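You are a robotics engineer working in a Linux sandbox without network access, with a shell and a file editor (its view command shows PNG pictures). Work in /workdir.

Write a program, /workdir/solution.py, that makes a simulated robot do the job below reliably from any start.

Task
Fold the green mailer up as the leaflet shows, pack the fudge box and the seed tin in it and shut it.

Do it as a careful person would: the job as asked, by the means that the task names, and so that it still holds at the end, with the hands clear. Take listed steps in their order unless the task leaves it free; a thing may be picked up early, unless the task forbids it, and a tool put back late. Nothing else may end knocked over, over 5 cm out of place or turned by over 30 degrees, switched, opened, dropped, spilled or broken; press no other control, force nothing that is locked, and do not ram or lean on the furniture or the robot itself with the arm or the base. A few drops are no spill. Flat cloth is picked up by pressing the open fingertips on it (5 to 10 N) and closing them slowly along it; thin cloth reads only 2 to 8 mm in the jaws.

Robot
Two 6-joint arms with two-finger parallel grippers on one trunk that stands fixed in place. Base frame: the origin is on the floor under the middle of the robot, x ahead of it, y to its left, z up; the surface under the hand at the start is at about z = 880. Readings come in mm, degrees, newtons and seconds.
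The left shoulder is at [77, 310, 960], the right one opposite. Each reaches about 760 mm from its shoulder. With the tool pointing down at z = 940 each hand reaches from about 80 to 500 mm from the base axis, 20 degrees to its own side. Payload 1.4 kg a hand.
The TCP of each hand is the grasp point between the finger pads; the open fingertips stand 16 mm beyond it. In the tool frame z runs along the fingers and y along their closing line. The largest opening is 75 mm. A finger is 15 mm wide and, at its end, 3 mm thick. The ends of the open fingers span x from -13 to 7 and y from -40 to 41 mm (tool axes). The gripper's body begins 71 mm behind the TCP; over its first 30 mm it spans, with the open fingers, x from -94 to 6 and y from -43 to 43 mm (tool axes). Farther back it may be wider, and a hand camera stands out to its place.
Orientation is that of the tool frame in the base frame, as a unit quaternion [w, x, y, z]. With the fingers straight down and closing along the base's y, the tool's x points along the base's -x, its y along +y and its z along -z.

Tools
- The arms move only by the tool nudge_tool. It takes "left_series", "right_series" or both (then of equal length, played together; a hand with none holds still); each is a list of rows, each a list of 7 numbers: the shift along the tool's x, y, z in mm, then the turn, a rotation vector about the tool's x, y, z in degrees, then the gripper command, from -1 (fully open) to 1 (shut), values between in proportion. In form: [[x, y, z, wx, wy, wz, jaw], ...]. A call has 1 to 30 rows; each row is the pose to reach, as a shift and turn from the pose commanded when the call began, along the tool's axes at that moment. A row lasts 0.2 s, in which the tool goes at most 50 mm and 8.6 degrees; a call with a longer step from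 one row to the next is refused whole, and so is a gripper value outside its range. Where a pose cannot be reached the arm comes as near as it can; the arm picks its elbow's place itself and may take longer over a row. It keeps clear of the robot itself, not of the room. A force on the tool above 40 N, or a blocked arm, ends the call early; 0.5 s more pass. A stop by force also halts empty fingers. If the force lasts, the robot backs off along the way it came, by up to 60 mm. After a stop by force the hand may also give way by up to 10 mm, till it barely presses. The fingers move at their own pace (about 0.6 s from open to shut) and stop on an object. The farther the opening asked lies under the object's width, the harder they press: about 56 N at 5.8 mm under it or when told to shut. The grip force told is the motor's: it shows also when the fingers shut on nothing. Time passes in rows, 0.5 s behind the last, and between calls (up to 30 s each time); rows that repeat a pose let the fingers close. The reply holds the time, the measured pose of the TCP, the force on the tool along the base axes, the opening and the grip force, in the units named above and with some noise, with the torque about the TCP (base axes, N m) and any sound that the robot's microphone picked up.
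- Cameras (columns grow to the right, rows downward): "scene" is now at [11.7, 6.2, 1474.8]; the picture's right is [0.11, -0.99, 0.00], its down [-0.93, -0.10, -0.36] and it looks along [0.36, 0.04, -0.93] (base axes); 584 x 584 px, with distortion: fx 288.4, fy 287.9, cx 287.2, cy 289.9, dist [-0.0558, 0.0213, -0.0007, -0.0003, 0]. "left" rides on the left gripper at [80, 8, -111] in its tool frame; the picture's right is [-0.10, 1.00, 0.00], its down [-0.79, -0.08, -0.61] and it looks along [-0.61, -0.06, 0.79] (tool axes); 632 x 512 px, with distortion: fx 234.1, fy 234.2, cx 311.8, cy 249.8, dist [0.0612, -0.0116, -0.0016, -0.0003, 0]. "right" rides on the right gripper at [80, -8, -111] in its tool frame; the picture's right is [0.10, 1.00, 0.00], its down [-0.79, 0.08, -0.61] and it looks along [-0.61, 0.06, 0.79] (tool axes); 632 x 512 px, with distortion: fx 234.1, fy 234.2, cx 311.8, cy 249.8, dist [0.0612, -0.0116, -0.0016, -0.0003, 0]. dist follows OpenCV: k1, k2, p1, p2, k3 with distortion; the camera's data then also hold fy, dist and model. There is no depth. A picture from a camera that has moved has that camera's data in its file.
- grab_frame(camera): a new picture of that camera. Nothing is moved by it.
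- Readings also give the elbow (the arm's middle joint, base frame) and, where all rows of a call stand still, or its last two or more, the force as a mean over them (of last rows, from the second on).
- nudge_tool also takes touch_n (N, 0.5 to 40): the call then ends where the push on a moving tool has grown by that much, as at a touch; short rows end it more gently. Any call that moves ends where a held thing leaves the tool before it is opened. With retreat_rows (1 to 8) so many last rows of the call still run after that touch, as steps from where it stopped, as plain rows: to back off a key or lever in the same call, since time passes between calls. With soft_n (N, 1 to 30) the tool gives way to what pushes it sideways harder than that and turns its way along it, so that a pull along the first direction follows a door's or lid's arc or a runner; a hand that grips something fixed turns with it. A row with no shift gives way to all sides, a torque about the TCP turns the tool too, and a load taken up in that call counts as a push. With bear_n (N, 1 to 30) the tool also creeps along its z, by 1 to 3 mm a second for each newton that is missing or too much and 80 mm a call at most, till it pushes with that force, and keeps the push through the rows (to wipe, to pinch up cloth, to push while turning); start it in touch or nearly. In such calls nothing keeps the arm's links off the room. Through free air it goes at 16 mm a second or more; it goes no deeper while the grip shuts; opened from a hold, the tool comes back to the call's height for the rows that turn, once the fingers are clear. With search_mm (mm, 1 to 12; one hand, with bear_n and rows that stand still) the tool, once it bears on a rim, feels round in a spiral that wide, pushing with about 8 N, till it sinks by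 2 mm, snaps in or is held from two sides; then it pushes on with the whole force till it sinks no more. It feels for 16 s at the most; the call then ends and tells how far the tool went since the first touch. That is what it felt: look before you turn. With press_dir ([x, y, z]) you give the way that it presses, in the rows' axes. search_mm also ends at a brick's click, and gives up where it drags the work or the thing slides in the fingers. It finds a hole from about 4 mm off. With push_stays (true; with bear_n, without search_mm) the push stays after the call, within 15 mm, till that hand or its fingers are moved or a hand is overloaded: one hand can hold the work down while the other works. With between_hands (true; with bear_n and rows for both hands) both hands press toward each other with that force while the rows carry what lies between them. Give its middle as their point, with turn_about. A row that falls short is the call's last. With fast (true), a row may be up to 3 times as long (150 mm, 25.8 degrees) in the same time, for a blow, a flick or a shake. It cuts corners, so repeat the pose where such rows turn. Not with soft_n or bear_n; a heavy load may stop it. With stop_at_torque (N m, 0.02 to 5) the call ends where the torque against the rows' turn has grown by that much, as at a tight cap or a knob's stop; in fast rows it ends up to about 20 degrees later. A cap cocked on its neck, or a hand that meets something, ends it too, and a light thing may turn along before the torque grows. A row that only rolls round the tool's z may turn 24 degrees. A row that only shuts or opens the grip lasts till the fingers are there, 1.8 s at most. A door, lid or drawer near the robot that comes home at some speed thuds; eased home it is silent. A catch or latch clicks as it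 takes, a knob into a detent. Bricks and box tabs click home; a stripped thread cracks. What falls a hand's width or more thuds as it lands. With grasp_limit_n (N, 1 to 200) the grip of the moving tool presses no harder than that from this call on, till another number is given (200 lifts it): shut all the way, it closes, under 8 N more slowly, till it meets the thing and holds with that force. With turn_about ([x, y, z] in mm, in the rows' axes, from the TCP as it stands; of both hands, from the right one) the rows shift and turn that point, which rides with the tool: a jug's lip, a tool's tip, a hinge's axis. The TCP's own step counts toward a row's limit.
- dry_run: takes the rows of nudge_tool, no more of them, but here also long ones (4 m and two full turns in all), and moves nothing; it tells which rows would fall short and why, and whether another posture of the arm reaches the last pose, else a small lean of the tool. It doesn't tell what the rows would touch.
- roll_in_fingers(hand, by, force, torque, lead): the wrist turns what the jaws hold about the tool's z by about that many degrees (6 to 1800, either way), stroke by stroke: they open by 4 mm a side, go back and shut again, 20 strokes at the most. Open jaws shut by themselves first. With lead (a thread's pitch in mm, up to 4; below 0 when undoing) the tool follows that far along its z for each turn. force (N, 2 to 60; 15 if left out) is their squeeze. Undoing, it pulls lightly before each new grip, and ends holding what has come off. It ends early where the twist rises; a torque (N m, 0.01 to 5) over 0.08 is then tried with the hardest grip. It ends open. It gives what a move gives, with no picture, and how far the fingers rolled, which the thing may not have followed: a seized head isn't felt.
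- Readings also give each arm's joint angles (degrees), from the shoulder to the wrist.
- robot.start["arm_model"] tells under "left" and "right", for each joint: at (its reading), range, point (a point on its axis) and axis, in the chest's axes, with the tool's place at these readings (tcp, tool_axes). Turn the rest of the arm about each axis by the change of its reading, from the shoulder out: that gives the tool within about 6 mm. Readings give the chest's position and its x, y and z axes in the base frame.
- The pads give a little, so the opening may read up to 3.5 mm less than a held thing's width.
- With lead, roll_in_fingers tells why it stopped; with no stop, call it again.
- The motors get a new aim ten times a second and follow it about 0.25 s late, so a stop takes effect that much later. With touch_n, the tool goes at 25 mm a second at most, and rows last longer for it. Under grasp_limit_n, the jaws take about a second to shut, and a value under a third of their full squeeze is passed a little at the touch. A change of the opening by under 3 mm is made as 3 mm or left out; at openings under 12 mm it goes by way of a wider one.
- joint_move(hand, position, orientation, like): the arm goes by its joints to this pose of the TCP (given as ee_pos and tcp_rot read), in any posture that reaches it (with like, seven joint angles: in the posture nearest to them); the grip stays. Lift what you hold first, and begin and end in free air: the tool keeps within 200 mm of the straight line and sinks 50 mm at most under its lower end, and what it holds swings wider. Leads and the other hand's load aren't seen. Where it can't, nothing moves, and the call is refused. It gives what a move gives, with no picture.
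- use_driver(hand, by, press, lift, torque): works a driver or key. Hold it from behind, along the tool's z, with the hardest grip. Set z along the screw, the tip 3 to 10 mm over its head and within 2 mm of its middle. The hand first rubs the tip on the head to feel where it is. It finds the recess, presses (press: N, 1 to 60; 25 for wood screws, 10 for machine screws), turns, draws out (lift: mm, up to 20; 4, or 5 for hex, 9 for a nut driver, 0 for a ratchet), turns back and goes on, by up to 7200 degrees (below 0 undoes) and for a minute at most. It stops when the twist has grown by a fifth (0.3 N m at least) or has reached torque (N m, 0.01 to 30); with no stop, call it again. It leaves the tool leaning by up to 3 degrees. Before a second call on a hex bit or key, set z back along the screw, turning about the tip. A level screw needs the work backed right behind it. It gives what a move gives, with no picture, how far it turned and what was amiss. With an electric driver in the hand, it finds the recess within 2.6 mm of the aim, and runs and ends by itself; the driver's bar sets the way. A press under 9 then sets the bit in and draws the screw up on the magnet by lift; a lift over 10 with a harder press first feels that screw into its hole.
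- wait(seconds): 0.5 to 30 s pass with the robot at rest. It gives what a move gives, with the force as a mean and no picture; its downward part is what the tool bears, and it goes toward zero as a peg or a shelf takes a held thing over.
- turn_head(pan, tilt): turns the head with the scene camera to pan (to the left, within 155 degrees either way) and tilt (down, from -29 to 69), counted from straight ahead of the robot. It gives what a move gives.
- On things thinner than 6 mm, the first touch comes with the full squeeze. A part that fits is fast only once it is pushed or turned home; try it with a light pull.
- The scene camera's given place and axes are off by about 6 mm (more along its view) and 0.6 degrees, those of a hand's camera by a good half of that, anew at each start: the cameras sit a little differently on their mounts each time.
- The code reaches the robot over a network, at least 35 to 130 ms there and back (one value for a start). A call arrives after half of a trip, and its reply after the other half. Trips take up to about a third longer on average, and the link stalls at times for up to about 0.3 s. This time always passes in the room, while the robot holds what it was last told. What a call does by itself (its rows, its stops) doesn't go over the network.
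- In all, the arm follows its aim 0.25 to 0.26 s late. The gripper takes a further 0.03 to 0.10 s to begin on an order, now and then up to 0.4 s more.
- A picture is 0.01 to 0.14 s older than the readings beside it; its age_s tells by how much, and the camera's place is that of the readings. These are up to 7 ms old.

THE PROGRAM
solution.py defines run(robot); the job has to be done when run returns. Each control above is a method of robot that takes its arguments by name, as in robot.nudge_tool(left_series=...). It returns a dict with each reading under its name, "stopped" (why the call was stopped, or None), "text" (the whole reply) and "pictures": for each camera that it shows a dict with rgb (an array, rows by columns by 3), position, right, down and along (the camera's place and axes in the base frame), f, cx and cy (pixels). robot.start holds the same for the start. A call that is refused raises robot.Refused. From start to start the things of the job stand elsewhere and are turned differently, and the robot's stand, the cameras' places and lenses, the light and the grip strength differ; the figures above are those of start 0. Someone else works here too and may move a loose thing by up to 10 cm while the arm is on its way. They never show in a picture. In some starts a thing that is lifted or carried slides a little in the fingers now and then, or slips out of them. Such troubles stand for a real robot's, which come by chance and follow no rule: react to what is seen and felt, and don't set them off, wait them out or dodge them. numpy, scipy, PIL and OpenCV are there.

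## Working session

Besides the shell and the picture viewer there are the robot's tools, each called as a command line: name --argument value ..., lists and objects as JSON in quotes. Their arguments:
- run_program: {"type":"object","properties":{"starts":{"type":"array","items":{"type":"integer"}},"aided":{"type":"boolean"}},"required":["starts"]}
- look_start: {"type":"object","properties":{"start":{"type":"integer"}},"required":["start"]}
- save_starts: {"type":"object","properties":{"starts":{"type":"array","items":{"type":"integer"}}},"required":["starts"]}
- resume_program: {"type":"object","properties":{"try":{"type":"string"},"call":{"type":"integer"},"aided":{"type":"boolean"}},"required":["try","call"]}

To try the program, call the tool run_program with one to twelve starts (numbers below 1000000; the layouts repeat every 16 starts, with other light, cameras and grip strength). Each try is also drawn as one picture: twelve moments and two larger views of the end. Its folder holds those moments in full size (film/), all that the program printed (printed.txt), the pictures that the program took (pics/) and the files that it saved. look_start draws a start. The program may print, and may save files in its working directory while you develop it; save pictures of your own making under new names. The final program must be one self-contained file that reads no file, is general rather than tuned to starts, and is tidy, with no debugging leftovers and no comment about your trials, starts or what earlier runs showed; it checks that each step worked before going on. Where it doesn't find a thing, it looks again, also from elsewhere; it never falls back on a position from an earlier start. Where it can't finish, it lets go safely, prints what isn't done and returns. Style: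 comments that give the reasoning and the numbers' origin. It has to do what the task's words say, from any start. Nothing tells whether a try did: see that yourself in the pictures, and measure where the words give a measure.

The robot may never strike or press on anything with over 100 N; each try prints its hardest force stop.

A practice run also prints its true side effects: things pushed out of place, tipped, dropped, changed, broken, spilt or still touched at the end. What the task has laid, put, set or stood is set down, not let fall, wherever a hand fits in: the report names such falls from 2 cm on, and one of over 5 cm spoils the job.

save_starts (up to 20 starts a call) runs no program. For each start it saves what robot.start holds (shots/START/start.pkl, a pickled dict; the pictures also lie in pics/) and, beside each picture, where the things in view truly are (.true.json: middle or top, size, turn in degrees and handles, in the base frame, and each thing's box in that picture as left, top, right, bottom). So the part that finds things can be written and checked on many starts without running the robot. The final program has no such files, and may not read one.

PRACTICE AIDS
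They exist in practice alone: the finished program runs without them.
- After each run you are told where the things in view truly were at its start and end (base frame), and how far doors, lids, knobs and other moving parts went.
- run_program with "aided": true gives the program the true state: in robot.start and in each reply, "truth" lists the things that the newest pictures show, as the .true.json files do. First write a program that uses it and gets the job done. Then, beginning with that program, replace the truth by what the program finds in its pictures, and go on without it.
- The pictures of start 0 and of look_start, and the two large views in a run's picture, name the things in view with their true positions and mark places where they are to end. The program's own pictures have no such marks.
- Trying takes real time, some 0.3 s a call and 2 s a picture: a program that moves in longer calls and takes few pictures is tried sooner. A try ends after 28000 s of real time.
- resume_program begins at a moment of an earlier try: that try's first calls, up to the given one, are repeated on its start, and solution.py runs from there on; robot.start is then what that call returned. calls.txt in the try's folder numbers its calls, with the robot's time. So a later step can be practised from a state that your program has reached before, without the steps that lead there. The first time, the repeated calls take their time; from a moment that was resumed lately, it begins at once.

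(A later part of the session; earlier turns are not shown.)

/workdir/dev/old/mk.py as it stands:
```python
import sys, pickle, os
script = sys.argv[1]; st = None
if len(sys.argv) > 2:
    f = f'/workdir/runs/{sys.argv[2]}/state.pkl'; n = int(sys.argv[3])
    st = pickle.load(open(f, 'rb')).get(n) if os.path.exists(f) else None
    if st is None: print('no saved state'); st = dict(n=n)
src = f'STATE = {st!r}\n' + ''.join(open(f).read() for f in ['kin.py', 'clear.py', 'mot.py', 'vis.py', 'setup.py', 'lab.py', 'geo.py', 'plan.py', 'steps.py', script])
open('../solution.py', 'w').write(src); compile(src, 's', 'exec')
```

```bash
cd /workdir; cat src/f_job*
```

```text
# --------------------------------------------------------------------------------------- job

class Packer(Body):
    """The job. Every step begins and ends with both hands free."""

    def __init__(self, robot):
        super().__init__(robot)
        # The folds as last seen, and as they spring back to if the action in hand fails. self.box
        # has them as they should be by now.
        self.seen, self.sprung = {}, {}
        self.table = None
        self.clicked = set()  # the arms on whose side the tabs were heard to go home

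    # ----------------------------------------------------------------------- looking and checking

    def aim(self, *arguments, **options):
        return self.box.aim(*arguments, **options)

    def fold(self, name):
        return self.box.folds.get(name, 0)

    def expect(self, folds):
        self.box = self.box.bent(folds)

    def look(self):
        views = [self.view()] + [self.view(arm) for arm in self.arms]
        guesses = [self.box.folds, self.seen, {**self.box.folds, **self.sprung}]
        guesses = [folds for k, folds in enumerate(guesses) if folds not in guesses[:k]]
        self.box = track(views, self.box, guesses)
        self.seen = self.box.folds

    def approach(self, stand_offs):
        """Travel to aims near the mailer (by arm, as functions, since the mailer may be moved
        meanwhile) and look, until the hands stand where they should."""
        for _ in range(3):
            for arm, aim in stand_offs.items():
                self.travel(arm, aim())
            self.look()
            if all(apart(arm.aim.pose, aim().pose)[0] < 15 for arm, aim in stand_offs.items()):
                return
        raise Trouble('the mailer does not lie still')

    def park(self, arm):
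        """Out of the scene camera's way, beside the table's middle."""
        spot = [300, 480, 970] if arm is self.left else [270, -380, 980]
        self.travel(arm, Aim(pose(turn(V, 180), spot), OPEN))

    def watch(self, arm):
        """Point the hand at the mailer from its side, where the camera sees walls and lid edge-on.
        Of the postures that do so, the nearest one is best."""
        site = Box(level(*self.box.pose[:3, 3], -90), {})
        postures = [leaning(*lean, azimuth) for lean in ((58, 0), (58, 30), (45, 30))
                    for azimuth in (0, -40, 190)]
        aims = [site.aim(arm, (0, 30, 50) - 235 * axes[:, 2], axes, OPEN) for axes in postures]
        aims.sort(key=lambda aim: abs(arm.solve(aim.pose)[0][5] - arm.solve(arm.aim.pose)[0][5]) // 60)
        self.travel(arm, self.choose(aims, lambda aim: [{arm: aim}]))

    def stand_back(self):
        for arm in self.arms:
            self.watch(arm)
        self.look()
        self.sprung = {}

    def step(self, what, action, done):
        """Do an action, stand back and look, and repeat it if it has not worked."""
        for _ in range(5):
            if done():
                return
            try:
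                action()
            except (Trouble, self.robot.Refused) as trouble:
                print(f'{what}: {trouble}')
                # Both stop pushing first, or the one would shove the mailer once the other is off.
                self.move({arm: [arm.aim.withdrawn(0)] for arm in self.arms})
                for arm in self.arms:
                    self.release(arm)
            self.stand_back()
        if not done():
            raise Trouble('it did not work in five goes')

    # ------------------------------------------------------------------------------- getting ready

    def find_blank(self):
        """The flat blank by the scene camera as it is read, turning the head if need be."""
        for pan in (None, 10, 50, -30):
            if pan is not None:
                self.robot.turn_head(pan=pan, tilt=65)
            view = self.picture('scene')
            rough = search_box(view, self.box, 400, np.arange(-180, 180, 5), cell=8)[1]
            score, blank = search_box(view, rough, 20, np.arange(-4, 5), cell=3)
            if score > 0.6:
                return view, blank
        raise Trouble('the mailer is not to be seen')

    def viewpoints(self, arm):
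        """Five postures like those of the work, as unlike each other as can be, from which the
        hand's camera sees a good part of the blank past the fingers."""
        rng = np.random.default_rng(0)
        site, cloud = Box(level(*self.box.pose[:3, 3], -90), {}), self.box.cloud()
        aims = []
        for _ in range(400):
            aim = site.aim(arm, rng.uniform([-40, -90, 75], [200, 90, 150]),
                           leaning(*rng.uniform([0, -15, -200], [60, 40, 20])), OPEN)
            x, y, z = apply(inv(aim.pose @ arm.mount), cloud).T
            visible = (np.abs(x) < 1.25 * z) & (y > -z) & (y < 0.4 * np.abs(x) - 0.1 * z)
            if visible.mean() > 0.45 and self.ease({arm: aim}) > 20:
                aims.append(aim)
        if len(aims) < 5:
            raise Trouble(f'the mailer lies out of reach of the {arm.name} hand')
        angles = np.array([arm.solve(aim.pose)[0] for aim in aims])
        angles /= angles.std(0)
        chosen = [np.linalg.norm(angles - angles.mean(0), axis=1).argmin()]
        while len(chosen) < 5:
            chosen.append(np.linalg.norm(angles[:, None] - angles[chosen], axis=2).min(1).argmax())
        return [aims[k] for k in sorted(chosen, key=lambda k: angles[k, 5])]

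    def get_ready(self):
        """Calibrate arms and cameras on the flat blank, which must lie still meanwhile."""
        for arm in self.arms:
            self.park(arm)
        _, blank = self.find_blank()
        for _ in range(3):
            self.box, shots = blank, {arm: [] for arm in self.arms}
            for arm in self.arms:
                for aim in self.viewpoints(arm):
                    self.travel(arm, aim)
                    shots[arm].append(self.picture(arm.name))
                self.park(arm)
            scene, blank = self.find_blank()
            if (apart(blank.pose, self.box.pose) < [6, 2.5]).all():
                break
        else:
            raise Trouble('the mailer does not lie still')
        self.box = calibrate(shots, blank)
        for arm in self.arms:
            arm.aim = Aim(arm.true_pose(arm.command), OPEN)
        read = scene.pose
        fit_box([scene], self.box, (0, 0, 0), {}, (6, 0.6), (14, 10, 6, 4, 3, 3))
        self.scene_error = inv(read) @ scene.pose
        self.table = Table(scene, self.box)

    # ---------------------------------------------------------------------------- moving the mailer

    def pinch(self, arm, grip):
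        """Close the open jaws on card; empty they would read 0, on one layer they read 2."""
        self.move({arm: [grip.opened(arm.aim.gap), grip.opened(0)]}, step=25, hold=2)
        if self.width(arm) < 0.8:
            raise Trouble(f'the {arm.name} hand has missed the card')

    def feel_table(self, arm, aim):
        """How far below an aim the fingertip meets the table. It is felt for in small steps,
        because along its fingers the arm is stiff (up to 8 N per mm)."""
        felt = []
        for drop in range(-4, 17, 2):
            self.move({arm: [aim.moved(shift(-drop * Z))]})
            felt.append(np.array([self.lag(arm)[2], self.upward_force(arm)]))
            lag, force = felt[-1] - np.min(felt, axis=0)
            if lag > 1.8 or force > 6:
                return drop - max(lag, 2)
        raise Trouble(f'the {arm.name} hand does not meet the table')

    def free_way(self, x, y):
        """Poses through which the mailer can be slid, without meeting anything or leaving the
        table, to as near x, y as can be, with the lid pointing away from the robot."""
        start = self.box.pose
        cloud = Box(np.eye(4), self.box.folds).cloud()
        cloud = cloud[cloud[:, 2] < 50]  # the rest passes over the goods
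        handle = shift([75, -68, 0])  # where it is held

        def room(at):
            return self.table.room(apply(at, cloud))

        def passable(way):
            return all(room(between(A @ handle, B @ handle, share) @ inv(handle)) >= needed
                       for A, B in zip([start] + way, way) for share in np.arange(0.1, 1.05, 0.1))

        needed = min(room(start) - 2, 4)
        changes = product(range(-50, 51, 10), range(-40, 141, 10), range(-20, 21, 5))
        # A mm toward or away from the robot, or a degree, costs more reach than a mm sideways.
        for dx, dy, angle in sorted(changes, key=lambda d: np.linalg.norm(np.multiply(d, (2.5, 1, 12)))):
            # Farther to the left, the left hand reaches the lid better if that points left too.
            site = level(x + dx, y + dy, start[2, 3], angle + dy / 8 - 90)
            sideways_first = pose(site[:3, :3], [start[0, 3], *site[1:3, 3]])
            for way in ([site], [sideways_first, site]):
                if room(site) > 9 and passable(way):
                    return way
        raise Trouble('there is no room on the table')

    def push_blank(self):
        """Nearer than x = 220 the shoulder plate keeps the hands from the blank's front edge. So
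        push the side that is farther out by its edge, till that half of the front is clear."""
        def shortfall(arm):
            return 226 - apply(self.box.pose, (-85 * arm.side, -131, 0))[0]

        def at_edge(posture, travel, drop=0, force=0):
            return self.aim(arm, (205, travel - 68, 2 - drop), leaning(*posture), 0, force * V)

        arm = min(self.arms, key=shortfall)
        for _ in range(4):
            if shortfall(arm) < 7:
                return
            # At these leans the wrist stands over the fingertip, which slides without jamming.
            how = self.choose([(14, 0, 180), (-14, 0, 0), (0, -14, 90)],
                              lambda how: [{arm: at_edge(how, -9, -45)}])
            self.approach({arm: lambda: at_edge(how, -9, -45)})
            drop = self.feel_table(arm, at_edge(how, -9))
            self.move({arm: [at_edge(how, -9, drop - 3), at_edge(how, -9, drop - 1.2)]}, hold=1)
            # The blank turns as it goes, so the front moves only 0.6 times as far as the finger.
            travel = min(shortfall(arm) / 0.6, 45)
            self.move({arm: [at_edge(how, travel, drop - 1.2, 1.5)]}, step=8, hold=1)
            self.move({arm: [at_edge(how, travel - 12, -5), at_edge(how, travel - 12, -45)]})
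            self.look()

    def hold_front(self, arms, way=()):
        """Pinch the front wall with the first of the arms that can, slide the mailer through the
        poses of a way and hold it down. Returns the aim of that grip."""
        def grip(box, arm, u, lean, azimuth):
            # An ear that is folded in takes up the corner.
            point = (min(u, 62) if self.ears_in(arm) else u, -68, 30)
            return box.aim(arm, apply(folded('base', box.folds), point), leaning(lean, 3, azimuth))

        boxes = [Box(at, {}) for at in way]
        how = self.choose(product(arms, (75, 35), (28, 40, 15), (180, 0)),
                          lambda how: [{how[0]: grip(box, *how)} for box in [self.box] + boxes])
        arm = how[0]
        self.approach({arm: lambda: grip(self.box, *how).withdrawn(66).opened(40)})
        self.pinch(arm, grip(self.box, *how))
        self.expect({'base': 0})
        if way:
            self.box = Box(way[-1], self.box.folds)
            self.move({arm: [grip(box, *how).moved(shift(2 * Z)) for box in boxes]},
                      step=16, swing=5)
        self.move({arm: [grip(self.box, *how).pressing(-6 * Z)]})
        return grip(self.box, *how)

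    def slide(self, x, y, near_enough=(35, 10)):
        """Bring the mailer to a workplace, unless it lies near enough (mm, degrees) already."""
        way = self.free_way(x, y)
        if (apart(self.box.pose, way[-1]) > near_enough).any():
            self.hold_front(self.arms[::-1], way)
            self.release(min(self.arms, key=self.width))
            self.expect({'base': self.seen.get('base', 0)})

    def centre_tray(self, near_enough=(30, 7)):
        """Packing and shutting need the mailer midway between the arms. With the lid in the way
        of a grip, it is slid there between the open fingers of both hands."""
        def at_wall(box, arm, posture, off=0, force=0):
            # The fingers stand on their lower corners, 5 mm from the middle of their tips.
            return box.aim(arm, (113 + off, 0, 42), leaning(*posture), OPEN, -force * U)

        way = self.free_way(372, 40)
        if (apart(self.box.pose, way[-1]) < near_enough).all():
            return
        boxes = [Box(at, self.box.folds) for at in way]
        how = {arm: self.choose(product((35, 25, 50), (0, -20), (180, 0)), lambda posture: [
            {arm: at_wall(box, arm, posture)} for box in [self.box] + boxes]) for arm in self.arms}
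        self.approach({arm: lambda arm=arm: at_wall(self.box, arm, how[arm], 25).withdrawn(25)
                       for arm in self.arms})
        self.move({arm: [at_wall(self.box, arm, how[arm], *push) for push in ((12, 0), (0, 6))]
                   for arm in self.arms}, step=10)
        self.box = boxes[-1]
        for box in boxes:
            self.move({arm: [at_wall(box, arm, how[arm], 0, 6)] for arm in self.arms},
                      step=12, swing=4, hold=1)
        self.move({arm: [at_wall(self.box, arm, how[arm], off) for off in (0, 25)]
                   for arm in self.arms}, step=12)
        self.stand_back()

    def tilted(self, arm, grip, roll, pitch):
        """A grip turned so that it rolls the mailer over the base's edge on this hand's side.
        The weight hangs behind a grip on the front wall; pitch bends that wall to bear it."""
        motion = about([-108 * arm.side, 0, 0], V, -roll * arm.side) @ about([0, -66.5, 1.5], U, pitch)
        return grip.moved(shift(Z) @ self.box.pose @ motion @ inv(self.box.pose))

    def push(self, arm, name, folds, point, axes, force=0):
        """The aim of shut fingers behind a point of a panel, with the creases at these angles."""
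        frame = folded(name, {**self.box.folds, **folds})
        return self.aim(arm, apply(frame, (*point, CARD / 2 - 7)), axes, 0, force * frame[:3, 2])

    # ---------------------------------------------------------------------------- front and back

    def on_one_finger(self, arm, point, side, gap, posture, pitch, force):
        """The aim that stands the near (side 1) or far (-1) finger on a point."""
        lean, azimuth, yaw = posture
        jaws = turn(Z, yaw) @ turn(U, pitch)
        # The finger is 15 mm wide, so it stands on a corner when it leans.
        return self.aim(arm, point + side * gap / 2 * jaws[:, 1] + 7 * sind(lean) * Z,
                        jaws @ leaning(lean, 0, azimuth), gap, force)

    def raise_front(self):
        """No finger gets under flat card, but a pad pressed against the cut edge lifts it by
        friction. That is too weak for the front crease, 65 mm away, and enough for the back one,
< truncated lines 293-565 >
...ing's.
        self.move({self.left: [before_wing(45, 0), before_wing(-32, -22)]}, hold=5)
        self.move({self.left: [before_wing(-8, -8), before_wing(-8, -8).withdrawn(70)]})

    def lock_left_side(self):
        self.slide(390, 130)
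        grip = self.hold_right_side()
        if not self.ears_in(self.left):
            self.fold_ears(self.left)
        for _ in range(3):
            if self.fold('left wing') > 2:
                self.push_wing_back()
                self.watch(self.left)
                self.look()
        self.raise_side(self.left, grip, 8, 0, 6)
        self.look()
        self.roll_over(self.left)
        self.release(self.left)
        self.release(self.right)

    # -------------------------------------------------------------------------------------- goods

    def find(self, name):
        """Look for a good with the scene camera: with the arms aside, and with the head turned."""
        near = level(430, -50, self.box.pose[2, 3] + BOARD + GOODS[name][2] / 2, 0)
        for pan in (None, None, -30, 10):
            view = self.view()
            good = find_good(view, name, near, 380)
            if good is not None:
                # With wood all round, it lies on the table and not on the board.
                around = apply(good, np.insert(SQUARE * GOODS[name][:2] * [0.3, 0.9], 2, 0, axis=1))
                columns, rows = view.project(around).T
                return good @ shift(-BOARD * map_coordinates(view.wood(good[:3, 3]), [rows, columns], order=0).all() * Z)
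            for arm in self.arms:
                self.park(arm)
            if pan is not None:
                self.robot.turn_head(pan=pan, tilt=65)
        raise Trouble(f'the {name} is not to be seen')

    def pack(self, name, u, squeeze):
        """Take a good by its long sides and set it down u mm to the right of the base's middle.
        There the hand must lean 28 degrees away from the open lid. If it cannot take the good at
        that slant, the good touches down with one end and swivels level in the light grip."""
        def grip(arm, slant, angle):
            foot = good @ level(0, 0, -GOODS[name][2] / 2, angle)
            return Box(foot, {}).aim(arm, (0, 0, 4), leaning(0, slant, -90), OPEN)

        def stances(how):
            return [{how[0]: aim} for aim in (grip(*how), grip(*how).withdrawn(55, 30))]

        def place():
            return self.aim(arm, (-arm.side * u, 6, CARD + 4), leaning(0, max(how[1], 28), -90))

        def holds():
            return self.width(arm) > GOODS[name][1] - 7

        def check_grip():
            if not holds():
                raise Trouble(f'the {name} is not in the hand')

        def set_down(aim, above):
            self.move({arm: [aim.withdrawn(0, above), aim.withdrawn(0, 15), aim]}, hold=1)
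            self.move({arm: [aim.opened(63)] * 2}, grasp_limit_n=200)
            self.move({arm: [aim.opened(63).withdrawn(20, 55)]}, step=30)

        self.centre_tray()
        self.park(self.right)
        good = self.find(name)
        for _ in range(4):
            how = self.choose(product(self.arms[::-1], (28, 40, 14, 0), (90, -90)), stances)
            arm = how[0]
            if arm is self.left:
                self.park(self.right)
            self.travel(arm, grip(*how).withdrawn(55, 30))
            before, good = good, find_good(self.view(arm), name, good, 120)
            if good is None:
                self.park(arm)
                good = self.find(name)
                self.travel(arm, grip(*how).withdrawn(55, 30))
            if (apart(before, good) < [15, 20]).all():
                break
        else:
            raise Trouble(f'the {name} does not lie still')
        self.move({arm: [grip(*how).withdrawn(0, 30), grip(*how)]}, step=25, hold=1)
        taken = arm.aim.opened(0)
        self.move({arm: [taken]}, grasp_limit_n=squeeze)
        check_grip()
        load = [(x, 0, 12 - x * sind(how[1]), 32) for x in (-30, 0, 30)]
        try:
            self.move({arm: [taken.withdrawn(0, 35)]}, step=15)
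            check_grip()
            self.travel(arm, place().withdrawn(0, 100), load)
            check_grip()
            self.look()
            set_down(place(), 90)
        finally:
            if arm.aim.gap == 0 and holds():  # something went wrong on the way: put it back
                self.travel(arm, taken.withdrawn(0, 35), load)
                set_down(taken, 30)

    def is_packed(self, name):
        """Whether the scene camera shows the good on the base, clear of walls and wings."""
        near = self.box.pose @ shift((CARD + GOODS[name][2] / 2) * Z)
        good = find_good(self.view(), name, near, 60)
        if good is None:
            return False
        corners = np.insert(SQUARE * GOODS[name][:2] / 2, 2, 0, axis=1)
        return bool((np.abs(apply(inv(near) @ good, corners)[:, :2]) < [88, 72]).all())

    # ---------------------------------------------------------------------------------------- lid

    def on_panel(self, name, folds, u, v, inside=0):
        """A point of the blank, inside mm off the middle of the card, with these folds changed."""
        return apply(folded(name, {**self.box.folds, **folds}), (u, v, CARD / 2 + inside))

    def take_flap(self):
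        """The left hand holds the lid by the tuck flap."""
        def grip():
            tilt = self.fold('back') + self.fold('lid') + self.fold('flap') - 90
            return self.aim(self.left, self.on_panel('flap', {}, 60, 286.5),
                            turn(U, tilt) @ leaning(50, 0, 0))

        self.approach({self.left: lambda: grip().withdrawn(60).opened(50)})
        self.pinch(self.left, grip())

    def fold_flap(self):
        """One left finger pushes the flap over, till the other comes down behind the lid and the
        jaws can squeeze the two together. The right hand, which holds the lid, bears the push.
        So as to twist that grip little, the finger pushes high up and near the middle."""
        left, right, held = self.left, self.right, self.right.aim

        def jaws(angle, gap=58, force=0, radius=48):
            tilt = turn(U, self.fold('back') + self.fold('lid') - 90)
            axes = tilt @ leaning(55, 10, 180)
            # The finger's lower corner, which does the pushing, is 6 mm under its middle.
            finger = self.on_panel('flap', {'flap': angle}, 18, 261.5 + radius, -3) + 6 * Z
            return self.aim(left, finger + gap / 2 * axes[:, 1], axes, gap,
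                            -force * (turn(U, angle) @ tilt)[:, 1])

        self.travel(left, jaws(-28, radius=100))
        self.expect({'flap': 65})
        self.move({left: [jaws(-28)]})
        # The flap goes no further than 115 degrees.
        for angle, gap in ((8, 58), (32, 58), (55, 58), (90, 58), (108, 54), (120, 45)):
            push = jaws(angle, gap, 5)
            self.move({left: [push], right: [held.pressing(-push.force * [1, 1, 0] * (angle < 90))]})
            if self.lag(left)[2] > 15:
                raise Trouble('the flap does not give way')
        self.move({left: [left.aim]}, hold=5)
        self.move({left: [jaws(105, 62), jaws(80, 62), jaws(55, 62), jaws(40, 62, radius=85)]})

    def fork(self, arm, u, inside, gap=62, lid=None):
        """The aim of jaws that reach over the lid's edge from the side."""
        lid = self.fold('lid') if lid is None else lid
        posture = (75, 0, 180) if arm is self.right else (55, 0, 0)
        return self.aim(arm, self.on_panel('lid', {'lid': lid}, u, 193.5, inside),
                        turn(U, self.fold('back') + lid - 90) @ leaning(*posture), gap)

    def take_wing(self, arm):
        """The open jaws come from behind the wing and slide over the lid's edge, which wedges the
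        wing in; shut, they press it flat against the lid."""
        self.approach({arm: lambda: self.fork(arm, 180, -48)})
        self.expect({arm.name + ' wing': 170})
        self.move({arm: [self.fork(arm, *at) for at in ((140, -48), (130, -10), (100, 8))]}, step=18)
        self.move({arm: [self.fork(arm, 68, 8)]}, step=12)
        self.move({arm: [self.fork(arm, 68, 2, 0)]}, hold=3)

    def leave_wing(self, arm):
        """Pressed flat for some seconds, the wing springs back to about 100 degrees."""
        self.expect({arm.name + ' wing': 100})
        self.move({arm: [self.fork(arm, *at) for at in [(68, 2)] * 3 + [(110, 8), (160, 0)]]}, step=16)

    def fold_lid_edges(self):
        left, right = self.left, self.right
        self.centre_tray((20, 4))
        self.take_flap()
        self.take_wing(right)
        self.release(left)
        # Seen edge-on and against the leaflet, the held lid is misjudged by up to 7 degrees.
        upright = {name: self.fold(name) for name in ('back', 'lid')}
        self.take_wing(left)
        self.expect(upright)
        self.move({left: [left.aim]}, hold=15)
        self.leave_wing(left)
        self.fold_flap()
        # A push on the upright lid would only slide the mailer. Held as it is now, the lid can be
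        # swung forward, and then keeps a slant on which a finger can bear down.
        most = self.choose((55, 50, 45, 40), lambda lid: [{right: self.fork(right, 68, 2, 0, lid)}], 0, 1)
        rest = 0.6 * most - 6
        self.move({right: [self.fork(right, 68, 2, 0, lid)
                           for lid in np.linspace(self.fold('lid'), most, 7)[1:]]}, hold=6)
        self.move({right: [self.fork(right, 68, 2, 0, lid) for lid in np.linspace(most, rest, 4)[1:]]})
        self.expect({'lid': rest})
        self.leave_wing(right)

    def lid_edges_in(self):
        return (min(self.fold('left wing'), self.fold('right wing')) > 86 and self.fold('flap') > 48
                and self.fold('lid') > 12)

    def shut(self):
        """The flap has to be bent past square to get in behind the front wall. So the left hand
        draws the lid half down, takes the corner of lid and flap between its jaws and squeezes it
        while it guides the flap in; a right finger keeps the mailer from sliding away."""
        left, right = self.left, self.right

        def jaws(pitch):
            return turn(U, pitch) @ leaning(27, 0, 180)

        def on_lid(lid, pitch, depth=40, gap=54, force=0):
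            """The far finger on the lid, depth mm from its corner."""
            off = 1.5 + depth * sind(max(pitch - lid, 0))
            point = self.on_panel('lid', {'lid': lid}, 0, 261.5 - depth, -off)
            return self.aim(left, point + gap / 2 * jaws(pitch)[:, 1], jaws(pitch), gap, -force * Z)

        def drawing(lid):
            # The pad rubs down the lid as it goes, which holds the light mailer on the table. But
            # the flap's edge would jam on the near finger unless that has risen past it by then.
            return on_lid(lid, np.interp(lid, [16, 36], [20, -5]),
                          np.interp(lid, [8, 40, 50], [5, 10, 18]), OPEN)

        def check_way():
            # When all goes well, the hand stays within 7 mm of its aim.
            if np.linalg.norm(self.lag(left)) > 12:
                raise Trouble('the lid has jammed')

        def astride(lid, flap, force=0):
            back = self.on_panel('lid', {'lid': lid}, 0, 221.5, -1.5)
            front = self.on_panel('flap', {'lid': lid, 'flap': flap}, 0, 301.5, -1.5)
            return self.aim(left, (back + front) / 2, jaws(lid + flap / 2 - 90),
                            np.linalg.norm(back - front), force * V)

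        def backstop(force=0, off=0):
            return self.aim(right, (25, 71 + off, 42), leaning(50, -15, -80), 0, -force * V)

        self.centre_tray()
        start = min(self.fold('lid'), 45) - 7
        self.approach({left: lambda: drawing(start).withdrawn(65),
                       right: lambda: backstop(off=24).withdrawn(45)})
        self.expect({'lid': 90, 'flap': 90})
        self.sprung = {'lid': 42, 'flap': 68}
        self.move({left: [drawing(start)], right: [backstop(off=13), backstop()]})
        self.move({left: [drawing(lid) for lid in np.linspace(start, 50, 7)[1:]]}, step=8, hold=1)
        check_way()
        self.move({left: [astride(56, 66)]}, step=12)
        for way, force in ([(52, 85)], 2), ([(55, 97), (57, 109)], 4), ([(66, 109)], 4), ([(73, 108)], 3):
            check_way()
            self.move({left: [astride(*angles, force) for angles in way], right: [backstop(force)]},
                      step=12, hold=1)
        self.move({left: [on_lid(74, 25), on_lid(77, 10), on_lid(84, 0), on_lid(90, -8, force=3),
                          on_lid(91, -8, force=10)]}, step=8, hold=6)
        self.move({left: [on_lid(90, -8).withdrawn(0, up) for up in (0, 8, 25, 60)],
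                   right: [backstop(off=20), backstop(off=24).withdrawn(45)]}, step=12)

    def let_go(self):
        """Open both hands and take them away, as far as that can still be done."""
        for action, arm in product((self.release, self.park), self.arms):
            try:
                action(arm)
            except (Trouble, self.robot.Refused) as trouble:
                print(f'The {arm.name} hand stays where it is: {trouble}.')

    def steps(self):
        """What is to be done, how, and what shows that it is done."""
        return [
            ('raise the front wall', self.raise_front, lambda: self.fold('front') > 70),
            # At first the finger would lift the base, so that is held. Then the lid sweeps over the
            # base, and holding the side panel next to it is enough.
            ('lift the lid', lambda: self.raise_back(45, 76, 0), lambda: self.fold('back') > 25),
            ('raise the back wall', lambda: self.raise_back(178, 136, 20),
             lambda: self.fold('back') > 57),
            ('fold the left ears in', self.fold_left_ears, lambda: self.ears_in(self.left)),
            ('fold the right ears in', self.fold_right_ears, lambda: self.ears_in(self.right)),
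            ('lock the right side', self.lock_right_side, lambda: self.side_locked(self.right)),
            ('lock the left side', self.lock_left_side, lambda: self.side_locked(self.left)),
            # 9 N carry the light carton and leave it whole; the tin bears more.
            ('pack the fudge box', lambda: self.pack('fudge box', -34, 9),
             lambda: self.is_packed('fudge box')),
            ('pack the seed tin', lambda: self.pack('seed tin', 38, 16),
             lambda: self.is_packed('seed tin')),
            ('fold wings and flap in', self.fold_lid_edges, self.lid_edges_in),
            ('shut the lid', self.shut, lambda: self.fold('lid') > 86 and self.fold('flap') > 80)]


def run(robot):
    packer = Packer(robot)
    steps = packer.steps()
    try:
        packer.get_ready()
        while steps:
            packer.step(*steps[0])
            steps.pop(0)
    except (Trouble, robot.Refused) as trouble:
        print(f'Stopped: {trouble}. Not done: {"; ".join(step[0] for step in steps)}.')
        packer.let_go()
```

```bash
cd /workdir; sed -n 288,570p src/f_job.py
```

```text
                        jaws @ leaning(lean, 0, azimuth), gap, force)

    def raise_front(self):
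        """No finger gets under flat card, but a pad pressed against the cut edge lifts it by
        friction. That is too weak for the front crease, 65 mm away, and enough for the back one,
        198 mm away. So the other hand holds the back wall down while all before it is lifted. The
        bend that stays keeps the edge in the air, and the finger takes it again, lower down. Now
        the holding hand steps over onto the base, and the front wall can be pushed over."""
        def on_arc(how, angle, force=10, off=0, drop=0, hinge=-66.5):
            arm, u, posture, pitch, _ = how
            # From 40 degrees on, the edge slides up the pad and the tip gets behind the wall.
            radius = np.interp(angle, [40, 80], [131 + hinge, 53])
            point = np.array([u, hinge - radius * cosd(angle) - off, radius * sind(angle) - drop])
            toward = np.array([0, sind(max(angle, 90)), cosd(max(angle, 90))])
            # Yawed by 3 degrees, the finger meets the edge with its lowest corner.
            return self.on_one_finger(
                arm, point, 1, np.interp(angle, [33, 68], [OPEN, 22]), (*posture, 3),
                np.interp(angle, [50, 150], [pitch, 25]), force * toward)

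        def hold(how, pitch, gap=46, against=0):
            # Nearly in line with the push, or that would spin the blank round the holding finger.
            arm, u, *_, (lean, yaw) = how
            point = [40 - u, 86, CARD - 1.5] - gap * (pitch > 0) * turn(Z, yaw) @ V
            return self.on_one_finger(self.other(arm), point, np.sign(pitch), gap, (lean, 180, yaw),
                                      pitch, (0, -against, -22))

        def stances(how):
            pairs = [((36,), 8), ((68, 7), 3), ((155,), 3), ((0, 0, 8, 3), -12, 0, 2),
                     ((33, 10, 0, 0, 66.5), -5, 0)]
            return [{how[0]: on_arc(how, *at), self.other(how[0]): hold(how, *held)}
                    for at, *held in pairs]

        def check_edge():
            # Without the card before it, the finger would run some 30 mm past its aim.
            if self.lag(arm) @ self.box.pose[:3, 1] > 23:
                raise Trouble('the finger has slipped off the edge')

        flat = self.fold('front') < 13
        if flat:
            self.push_blank()
        how = self.choose([(arm, u, posture, pitch, held) for pitch, posture, u, arm, held in product(
            (6, 14), [(28, 180), (40, 180), (14, 0)], (40, 85), self.arms[::-1],
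            product((40, 35, 44), (0, -10, 20)))], stances, -8)
        arm, holder = how[0], self.other(how[0])
        stand, start = ((-5, 0), 0) if flat else ((8, 46), self.fold('front') - 10)
        # Bent by 33 degrees, the back crease keeps about 5, which hold the edge 17 mm up.
        top = 33 - np.clip(self.fold('back') - 2, 0, 10)
        self.approach({holder: lambda: hold(how, *stand).withdrawn(0, 45),
                       arm: lambda: on_arc(how, start, 0, off=8, drop=-45)})
        self.move({holder: [hold(how, *stand).withdrawn(0, 3), hold(how, *stand)]})
        # The card is 3 mm thick, so the finger must come along the table, which it feels for.
        drop = self.feel_table(arm, on_arc(how, 0, 0, off=8)) if flat else 0
        self.move({arm: [on_arc(how, start, 0, 8, drop), on_arc(how, start, 0, -4, drop)]}, step=8)
        if flat:
            self.move({arm: [on_arc(how, 0, drop=drop + 0.5)], holder: [hold(how, *stand, 4)]},
                      step=12, hold=1)
            check_edge()
            # A corner under the shoulder beam (x < 160) cannot rise: both hands slide it out.
            nearest = self.box.cloud()[:, 0].min()
            if nearest < 162:
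                self.box = self.box.slid(0, (175 - nearest) / self.box.pose[0, 1], 0)
                self.move({arm: [on_arc(how, 0, drop=drop)], holder: [hold(how, *stand)]}, step=5)
                raise Trouble('the blank lay too near and had to be slid out first')
            # Friction holds the pad up on the edge with some 6 N. Beyond that it is on the table.
            for depth in np.arange(2, 10, 1.5):
                if self.upward_force(arm) < 8:
                    self.move({arm: [on_arc(how, 0, drop=drop + depth)]})
            self.expect({'base': 8, 'back': 8})
            self.move({arm: [on_arc(how, angle, drop=drop, hinge=66.5)
                             for angle in (0.5, 1.5, *np.linspace(3, top, 11))]}, hold=6)
            self.move({arm: [on_arc(how, *at, hinge=66.5) for at in ((22, 7), (12, 3), (10, 0, 9))]
                       + [on_arc(how, 3, 0, 8, drop), on_arc(how, 3, 0, -4, drop)]})
            self.move({arm: [on_arc(how, 3, drop=drop)]}, step=12)
            check_edge()
            self.move({holder: [hold(how, -12, gap, 2) for gap in (0, 15, 30, 46)]}, hold=1)
            self.move({holder: [hold(how, 8, against=2)]}, swing=5)
        # Folded far over, the wall presses its ears on the side panels, which bends them back.
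        self.expect({'front': 85, 'left front ear': -16, 'right front ear': -16})
        if start < 38:
            self.move({arm: [on_arc(how, angle, np.interp(angle, [35, 55], [10, 7]), drop=drop)
                             for angle in np.arange(start + 3, 42, 5)]})
        self.move({arm: [on_arc(how, angle, np.interp(angle, [110, 155], [7, 11]))
                         for angle in np.linspace(max(start, 40), 140, 13)[1:]],
                   holder: [hold(how, 3)]}, step=14)
        # The push now runs along the stiff fingers, so the last degrees are taken one by one.
        for angle in (145, 150, 155):
            if self.upward_force(arm) < 17:
                self.move({arm: [on_arc(how, angle, 11)]})
        self.move({arm: [arm.aim]}, hold=12)
        self.move({arm: [on_arc(how, angle, 0) for angle in (140, 120, 100, 85, 70)]
                   + [on_arc(how, 70, 0, drop=-40)]}, step=25)
        self.move({holder: [hold(how, 3).withdrawn(0, 50)]})

    def raise_back(self, held_at, top, hold):
        """The right hand presses on the mailer held_at mm from its middle, so that the bend in the
        back crease lifts the lid off the table. One left finger goes under it from the side, swings
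        lid and back wall over to the angle top and stays there for hold rows."""
        left, right = self.left, self.right

        def under_lid(angle, force=1.5, u=90, lid=None):
            # The pad lies only 25 degrees off the lid, or it would wedge the wing up instead. The
            # hand rolls with the lid, which keeps the other finger off it.
            axes = (turn(Z, angle / 9 - 30) @ turn(V, -25) @ turn(U, 0.62 * angle)
                    @ np.column_stack([-V, Z, -U]))
            # The lid's own crease gives by about a tenth of the wall's angle.
            frame = folded('lid', {'back': angle, 'lid': angle / 10 if lid is None else lid})
            point = apply(frame, (u, 222, -np.interp(angle, [0, 30], [-5, 3])))
            return self.aim(left, point + OPEN / 2 * axes[:, 1], axes, OPEN, force * frame[:3, 2])

        def press():
            # 24 N hold some 10 N sideways by friction.
            return self.aim(right, (held_at, -32, CARD + 2), leaning(30, 0, -110), 0, -24 * Z)

        self.slide(360, 130, (15, 5))
        start, rest = max(self.fold('back') - 12, self.fold('back') / 6), top / 2
        self.approach({right: lambda: press().withdrawn(0, 75),
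                       left: lambda: under_lid(start, 0, 180).withdrawn(0, 35)})
        self.expect({'base': 0, 'back': rest, 'lid': 2, 'left wing': 15})
        self.move({right: [press().withdrawn(0, 4), press()]}, step=25)
        self.move({left: [under_lid(start, 0, 175), under_lid(start, 0)]
                   + [under_lid(angle) for angle in np.linspace(start, top, 9)[1:]]},
                  step=25, hold=hold)
        back = [under_lid(angle, 0, lid=2) for angle in np.linspace(top, rest - 10, 5)[1:]]
        self.move({left: back + [back[-1].withdrawn(90)]}, step=30)
        self.move({right: [press().withdrawn(0, 75)]}, step=30)

    # ------------------------------------------------------------------------------ ears and sides

    def ears_in(self, arm):
        return min(self.fold(f'{arm.name} {wall} ear') for wall in ('back', 'front')) > 62

    def fold_ears(self, arm):
        """Sweep the two ears on this hand's side in to 165 degrees, which leaves about 85."""
        # The mailer lies nearer the left arm, so the wrists need different postures.
        postures = {self.left: [(30, 22, -15), (35, 0, -15)],
                    self.right: [(45, 25, 150), (40, 0, 195)]}[arm]
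        back_axes, front_axes = (leaning(*posture) for posture in postures)
        self.approach({arm: lambda: self.aim(arm, (215, 30, 65), back_axes)})
        for wall, sign, axes in (('back', 1, back_axes), ('front', -1, front_axes)):
            def behind(angle, force=0, radius=50):
                name = f'right {wall} ear'
                return self.push(arm, name, {name: angle}, (105 + radius, 86 * sign), axes, force)

            start = min(self.fold(f'{arm.name} {wall} ear'), 0) - 16
            self.expect({f'{arm.name} {wall} ear': 85})
            self.move({arm: [behind(start, radius=88), behind(start)]
                       + [behind(angle, 1 + angle / 160) for angle in range(5, 166, 20)]},
                      step=45, swing=8, hold=7)
            self.move({arm: [behind(angle) for angle in (135, 105, 75)]
                       + [self.aim(arm, (190, -20, 45), front_axes)]}, step=45, swing=8)

    def fold_left_ears(self):
        self.slide(375, 130, (60, 20))
        self.hold_front([self.right], self.free_way(390, 130))
        self.fold_ears(self.left)
        self.release(self.right)

    def fold_right_ears(self):
        self.slide(390, 130)
        self.hold_front([self.left])
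        self.fold_ears(self.right)
        self.release(self.left)

    def at_side(self, arm, u, z, lean, gap=0, force=(0, 0)):
        """An aim in the cross-section of a side wall, with the jaws closing in that plane. The
        gripper's body points toward the lid, so it is tilted away from it."""
        return self.aim(arm, (u, -20, z), turn(V, lean) @ leaning(0, 18, -90), gap,
                        (force[0], 0, force[1]))

    def astride_side(self, arm, inner, outer, force=(0, 0)):
        """The same, given by the places (u, z) of the two fingertips."""
        du, dz = np.subtract(outer, inner)
        return self.at_side(arm, *np.add(inner, outer) / 2, np.degrees(np.arctan2(-dz, du)),
                            np.hypot(du, dz), force)

    def raise_side(self, arm, grip, roll, pitch, height):
        """The other hand tips the mailer by its grip; a finger goes under the side at this height
        and stands it up, and the jaws take it between them."""
        holder = self.other(arm)
        names = [f'{arm.name} {name}' for name in SIDE]
        if self.fold(names[2]) > 40:
            # Rolled before but not locked, it stands like a hook, which the open jaws go round.
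            self.approach({arm: lambda: self.astride_side(arm, (106, 96), (144, 32)).withdrawn(50)})
            self.move({arm: [self.astride_side(arm, (106, 96), (144, 32))]})
            self.expect({names[0]: 88})
        else:
            self.approach({arm: lambda: self.at_side(arm, 268, height + 35, 52)})
            self.move({arm: [self.at_side(arm, 265, height, 52)],
                       holder: [self.tilted(holder, grip, roll, pitch)]}, step=30, hold=1)
            self.move({arm: [self.at_side(arm, 222, height, 52)]})
            arc = [self.at_side(arm, 108.4 + 112 * cosd(angle) + 4 * sind(angle),
                                1.5 + 112 * sind(angle) - 4 * cosd(angle),
                                52 - max(angle - 70, 0) / 4, force=(-sind(angle), cosd(angle)))
                   for angle in (12 + height / 3, 28, 42, 56, 70, 85, 98)]
            self.expect(dict(zip(names, (90, 28, 15))))
            self.sprung = dict(zip(names, (50, 10, 10)))
            self.move({arm: arc, holder: [self.tilted(holder, grip, 0, pitch).pressing(-8 * Z)]},
                      step=30)
        self.move({arm: [self.astride_side(arm, (73, 100), (118, 56), (-1.5, -1))],
                   holder: [self.tilted(holder, grip, 0, -pitch / 10).pressing(-5 * Z)]}, step=12)

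    def roll_over(self, arm):
        """The outer finger backs the wall, the inner one rolls its top over the ears. Squeezed at
        its foot, the inner wall's tabs click into the slots of the base."""
        self.expect({f'{arm.name} {name}': angle for name, angle in (
            ('front ear', 90), ('back ear', 90), ('wall top', 81), ('inner wall', 99))})
        self.sprung = {f'{arm.name} {name}': angle for name, angle in zip(SIDE, (51, 35, 62))}
        if arm is self.right:
            self.sprung['back'] = 73
        self.expect({'front': 89.5, 'back': 89.5})
        self.move({arm: [self.astride_side(arm, (58, 76), (111, 43), (0, -2)),
                         self.astride_side(arm, (55, 58), (111, 33), (0, -2))]}, step=16)
        self.move({arm: [self.astride_side(arm, (57, 38), (111, 22), (0, -1)),
                         self.astride_side(arm, (72, 17), (111, 13))]}, step=16)
        clicks = self.clicks
        for go in range(4):
            self.move({arm: [self.at_side(arm, 99 + go, 10, -2, 30)]}, step=16, hold=1)
            self.move({arm: [self.at_side(arm, 102 + go, 10, 0)]}, hold=3)
            # Outer wall, ear and inner wall lie within 9.5 mm once the tabs are over their slots.
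            if self.width(arm) < 12:
                # A light grip slides down the outer wall and takes the inner one along. The jaws
                # do not always ease off unless they open a little first.
                grip = self.at_side(arm, 105, 11, 0)
                rows = [grip.opened(13)] * 3 + [grip] * 6 if go else [grip] * 2
                self.move({arm: rows + [self.at_side(arm, 105, 9, 0, force=(0, -11))]},
                          step=6, hold=1, grasp_limit_n=7)
                self.move({arm: [self.at_side(arm, 105, 8, 0, 30), self.at_side(arm, 105, 25, 0, 30)]},
                          step=10, hold=1, grasp_limit_n=200)
            if self.clicks > clicks:
                self.clicked.add(arm)
                return
        raise Trouble('the tabs do not click')

    def side_locked(self, arm):
        """Locked, the three creases add up to 270 degrees; else they spring back to about 150."""
        angles = [self.fold(f'{arm.name} {name}') for name in SIDE]
        return arm in self.clicked and angles[0] > 80 and sum(angles) > 220

    def lock_right_side(self):
        """The back wall still leans out and holds its ear too high for the side to roll over it.
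        So the left hand pulls it upright by the other ear."""
        left, right = self.left, self.right

        def on_ear(wall):
            frame = folded('right back ear', {'back': wall, 'right back ear': self.fold('left back ear')})
            return self.aim(left, apply(frame, (149, 110.5, CARD / 2)),
                            frame[:3, :3] @ turn(Z, -38) @ turn(U, 90))

        self.slide(390, 130)
        self.raise_side(right, self.hold_front([left]), 11.5, 10, 30)
        self.release(left)
        self.approach({left: lambda: on_ear(self.fold('back')).withdrawn(55).opened(35)})
        self.pinch(left, on_ear(self.fold('back')))
        # Past upright, the wall itself would be in the way of the side's top.
        self.move({left: [on_ear(86), on_ear(87).pressing(-6 * Z)]}, step=8, swing=5, hold=1)
        self.expect({'back': 87})
        self.look()
        self.roll_over(right)
        self.release(right)
        self.release(left, 35)

    def hold_right_side(self):
        right = self.right
        self.approach({right: lambda: self.at_side(right, 105, 25, 0, 40).withdrawn(65)})
        grip = self.at_side(right, 105, 25, 0)
        self.pinch(right, grip)
        self.move({right: [grip.pressing(-6 * Z)]})
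        return grip

    def push_wing_back(self):
        """Lifting the lid has bent its left wing forward, where the rising side would catch it."""
        def before_wing(wing, lid):
            point = self.on_panel('right wing', {'right wing': wing, 'lid': lid}, 138, 195, 7)
            return self.aim(self.left, point, turn(V, 52) @ leaning(0, 18, -90))

        self.approach({self.left: lambda: before_wing(45, 0).withdrawn(60)})
        self.expect({'left wing': -5, 'lid': -4})
        # The lid's crease gives nearly as much as the wing's.
        self.move({self.left: [before_wing(45, 0), before_wing(-32, -22)]}, hold=5)
        self.move({self.left: [before_wing(-8, -8), before_wing(-8, -8).withdrawn(70)]})

    def lock_left_side(self):
        self.slide(390, 130)
```

```bash
cd /workdir; cat src/e_motion.py; cd dev; export OMP_NUM_THREADS=1 OPENBLAS_NUM_THREADS=1; python3 mk.py 10; cat mk.py; cat sm; cat L
```

```text
# ------------------------------------------------------------------------------------ motion

def plan_route(arm, first, last, room):
    """Rows of joint angles from first to last that keep the hand's balls 28 mm from everything,
    or less near the two ends. room gives each ball's clearance for rows of angles."""
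    lever = np.array([7, 7, 6, 5, 3.5, 2.5])  # mm that a degree of each joint moves the hand
    at_first, at_last = room(np.array([first, last]))

    def trace(via, step):
        corners = np.vstack([first, via, last])
        way = np.cumsum(np.r_[0, np.linalg.norm(np.diff(corners, axis=0) * lever, axis=1) + 1e-6])
        along = np.linspace(0, way[-1], int(way[-1] / step) + 3)
        return np.column_stack([np.interp(along, way, q) for q in corners.T]), along

    def judge(via):
        angles, along = trace(via, 22)
        gain = 0.2 * along[:, None]
        wanted = np.minimum(28, np.minimum(at_first + gain, at_last + gain[::-1]))
        short = np.maximum(wanted - room(angles), 0).max(1)
        return along[-1] + 2 * (short**2).sum(), short.max(), via

    # Three corners are shaken at random: now as detours of the tool, now as small changes.
    rng = np.random.default_rng(0)
    ends = arm.chain([first, last])[0]
    cost, short, via = judge(first + np.outer([.2, .5, .8], last - first))
    for k in range(1200):
        if short < 4 and (k == 0 or k > 330):
            break
        if k % 400 < 120:
            shares = np.sort(rng.choice([0, .25, .5, .75, 1], 3))
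            detours = rng.uniform([-130, -60, 0], [40, 60, 150]) * rng.random((3, 1))
            trial = [arm.solve(shift(d) @ between(*ends, s))[0] for s, d in zip(shares, detours)]
        else:
            corners = np.vstack([first, via, last])
            straighter = ((corners[:-2] + corners[2:]) / 2 - via) * rng.random(6)
            shake = rng.normal(size=6) * rng.choice([12, 35, 90]) / lever
            trial = via + (shake if k % 2 else straighter) * rng.choice([0, .5, 1], size=(3, 1))
        cost, short, via = min((cost, short, via), judge(np.clip(trial, arm.LOW + 4, arm.HIGH - 4)),
                               key=lambda verdict: verdict[0])
    if short > 18:
        raise Trouble(f'there is no free way for the {arm.name} hand')
    return trace(via, 4)[0]


class Body:
    """The robot: moves its two arms round the mailer and takes its pictures."""

    def __init__(self, robot):
        self.robot, self.reply = robot, robot.start
        self.left, self.right = self.arms = [Arm(name, robot.start) for name in ('left', 'right')]
        self.scene_error = np.eye(4)
        self.clicks = 0
        # Until it is found, only the height counts: that of an ordinary table.
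        self.box = Box(level(400, 150, 740, -90), {})

    def other(self, arm):
        return self.right if arm is self.left else self.left

    def width(self, arm):
        return self.reply[arm.name + '_width']

    def upward_force(self, arm):
        return self.reply[arm.name + '_force'][2]

    def lag(self, arm):
        """How far the fingertips stand off their aim; in free air the height is good to 1 mm."""
        return apply(arm.true_pose(arm.read(self.reply)), TIP * Z) - apply(arm.aim.pose, TIP * Z)

    def picture(self, camera):
        return View(self.robot.grab_frame(camera=camera)['pictures'][camera])

    def view(self, arm=None):
        """A picture of an arm's camera or of the scene camera, from where that truly is."""
        view = self.picture(arm.name if arm else 'scene')
        view.pose = arm.true_camera(view.pose) if arm else view.pose @ self.scene_error
        return view

    def ease(self, stance):
        """The least room that the aims of a stance (by arm) leave: degrees to a joint's limit, or
        mm to the robot itself, or from the table to all of the hand behind the fingers."""
        rooms, balls = [], {arm: (np.zeros((1, 3)), 0) for arm in self.arms}
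        for arm, aim in stance.items():
            angles, margin = arm.angles_for(aim)
            (centres,), radii = arm.balls(angles, aim.gap)
            balls[arm] = centres, radii
            rooms += [margin - 5 if margin > 0 else -99,
                      (centres[:, 2] - radii)[8:].min() - self.box.pose[2, 3]]
        return min(rooms + [self_clearance(*balls[arm], balls[self.other(arm)]).min()
                            for arm in stance])

    def choose(self, options, stances, least=-5, ample=10):
        """The first option whose stances leave ample room, or else the one that leaves most. The
        room may be a little below 0, because the balls are about 5 mm bigger than the hand."""
        best, most = None, least
        for option in options:
            room = np.inf
            for stance in stances(option):
                room = min(room, self.ease(stance))
                if room <= most:
                    break
            else:
                best, most = option, room
                if most > ample:
                    break
        if best is None:
            raise Trouble('it is out of reach')
        return best

    def play(self, rows, **options):
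        """Send rows of aims (by arm); the shorter series holds its last aim."""
        count = max(map(len, rows.values()))
        rows = {arm: aims + aims[-1:] * (count - len(aims)) for arm, aims in rows.items()}
        commands = {arm: [arm.command_for(aim) for aim in aims] for arm, aims in rows.items()}
        for first in range(0, count, 30):
            part = range(first, min(first + 30, count))
            self.reply = self.robot.nudge_tool(**options, **{
                arm.name + '_series': [[*to_six(inv(arm.command) @ commands[arm][k]).tolist(),
                                        float(1 - 2 * rows[arm][k].gap / OPEN)] for k in part]
                for arm in rows})
            for arm in rows:
                arm.aim, arm.command = rows[arm][part[-1]], commands[arm][part[-1]]
            self.clicks += self.reply['text'].count('click')
            if self.reply['stopped'] or 'out of reach' in self.reply['text']:
                # The robot now counts rows from where the hands have got to, the idle one too.
                aims = {arm: [arm.aim] for arm in self.arms}
                for arm in self.arms if self.reply['stopped'] else rows:
                    arm.command, arm.adrift = arm.read(self.reply), True
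                    arm.aim = Aim(arm.true_pose(arm.command), arm.aim.gap)
                # Jaws that slide along a panel look to the robot as if they had lost it.
                slid = re.search(r'row (\d+) .*held thing left', self.reply['text'])
                if not slid:
                    raise Trouble(self.reply['stopped'] or 'a hand fell short of its aim')
                aims.update({arm: rows[arm][first + int(slid[1]) - 1:] for arm in rows})
                return self.move(aims, **options)

    def move(self, ways, step=20, swing=7, hold=0, **options):
        """Take each arm straight through its aims, by at most step mm and swing degrees in a row
        (0.2 s), and stay for hold rows. An aim's opening is asked for all the way to it."""
        rows = {arm: [] for arm in ways}
        for arm, aims in ways.items():
            for last, aim in zip([arm.aim] + aims, aims):
                span = apart(arm.command_for(last), arm.command_for(aim))
                count = int((span / [step, swing]).max()) + 1
                rows[arm] += [Aim(between(last.pose, aim.pose, share), aim.gap,
                                  last.force + share * (aim.force - last.force))
                              for share in np.arange(1, count + 1) / count]
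        count = max(map(len, rows.values())) + hold
        self.play({arm: aims + aims[-1:] * (count - len(aims)) for arm, aims in rows.items()},
                  **options)

    def travel(self, arm, goal, load=()):
        """Take a hand through free air to a goal. load: balls that cover what it carries."""
        cloud = cKDTree(self.box.cloud()[::3])
        other = self.other(arm)
        (others,), other_radii = other.balls(other.solve(other.aim.pose)[0], other.aim.gap)
        gap = max(self.width(arm), goal.gap)

        def room(angles):
            centres, radii = arm.balls(angles, gap, load)
            # Besides the mailer: the goods on the table (30 mm high), and the room to the right
            # of the table and behind the work, where the counter and the leaflet stand.
            to_things = np.min([cloud.query(centres, distance_upper_bound=90)[0],
                                centres[..., 2] - self.box.pose[2, 3] - 30,
                                to_block(centres, [-999, -999, 0], [999, -470, 960]),
                                to_block(centres, [680, -999, 0], [999, 999, 1000])], axis=0)
            to_self = self_clearance(centres, radii, (others[::2], other_radii[::2]))
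            return np.minimum(to_things - radii, to_self + 13)

        arm.command_for(goal)  # raises if it is out of reach
        poses = arm.chain(plan_route(arm, arm.solve(arm.aim.pose)[0], arm.solve(goal.pose)[0],
                                     room))[0]
        # Fast rows of up to 70 mm and 17 degrees, with a soft start and end.
        way = np.cumsum([0] + [(apart(*pair) / [70, 17]).max() for pair in zip(poses, poses[1:])])
        time = np.linspace(0, 1, int(way[-1] * 1.25) + 3)[1:-1]
        stations = way[-1] * (0.55 * time + 0.45 * (1 - np.cos(np.pi * time)) / 2)
        rows = [Aim(poses[k], goal.gap) for k in np.searchsorted(way, stations)]
        self.play({arm: rows + [goal] * 2}, fast=True)
        if arm.adrift or np.linalg.norm(self.lag(arm)) > 15:
            # Only this call takes a pose outright, so it brings the two commands together again.
            x, y, z, w = Rotation.from_matrix(arm.command[:3, :3]).as_quat().tolist()
            self.reply = self.robot.joint_move(
                hand=arm.name, position=arm.command[:3, 3].tolist(), orientation=[w, x, y, z],
                like=self.reply[arm.name + '_joint angles'])
            arm.adrift = False

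    def release(self, arm, gap=38):
        """Stop pressing, open the jaws and draw the hand back along its fingers."""
        loose = Aim(arm.aim.pose, max(gap, arm.aim.gap))
        back, up = self.choose([(60, 5), (45, 25), (20, 50), (0, 5)],
                               lambda way: [{arm: loose.withdrawn(*way)}])
        self.move({arm: [loose] * 3 + [loose.withdrawn(back, up)]}, step=25, grasp_limit_n=200)


"""mk.py final | mk.py LAST [try:step ...]"""
import sys, glob, pickle, zlib, base64
src = ''.join(open(f).read() + '\n' for f in sorted(glob.glob('/workdir/src/[a-z]_*.py')))
import re
src = re.sub(r'\n{4,}', '\n\n\n', src).rstrip() + '\n'
if sys.argv[1] != 'final':
    states = []
    extra = ''.join(open(a).read() for a in sys.argv[2:] if a.endswith('.py'))
    for a in [a for a in sys.argv[2:] if not a.endswith('.py')]:
        t, k = a.split(':'); d = pickle.load(open(f'/workdir/runs/{t}/state.pkl', 'rb'))[int(k)]; states.append(d); print(t, 'call', d['n'])
    blob = base64.b64encode(zlib.compress(pickle.dumps(states))).decode() if states else ''
    src += open('/workdir/dev/wrap.py').read() + f'\nLAST = {int(sys.argv[1])}\nSTATES = {blob!r}\n' + extra
compile(src, 's', 'exec'); open('/workdir/solution.py', 'w').write(src)
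#!/bin/bash
# summary of the logs of a run number
for d in /workdir/runs/$1_*; do echo "#### $(basename $d)"; grep -E '^==|^!!|>>|FAILED|REFUSED|look [0-9]+ step' $d/log.txt | grep -v 'heard: click' | sed -E 's/ from call / @/; s/look [0-9]+ step //; s/ [0-9]+s$//; s/; the commanded pose is now the measured one//; s/ (L|R)(F|B)E=8[0-9]\/(89|90)//g' | cut -c1-${2:-170}; done
#!/bin/bash
# L run from to : log between step headers
grep -v 'travel:\|feel_table' /workdir/runs/$1/log.txt | sed -E 's/<counted//; s/; the commanded pose is now the measured one//; s/ \(the readings are from after the stop\)//; s/ [0-9]+s$//' | awk -v a="$2" -v b="$3" '/^== /{k=$2} k>=a && k<=b' | grep -v '^!! .*stopped in row' | cut -c1-${4:-185}
```

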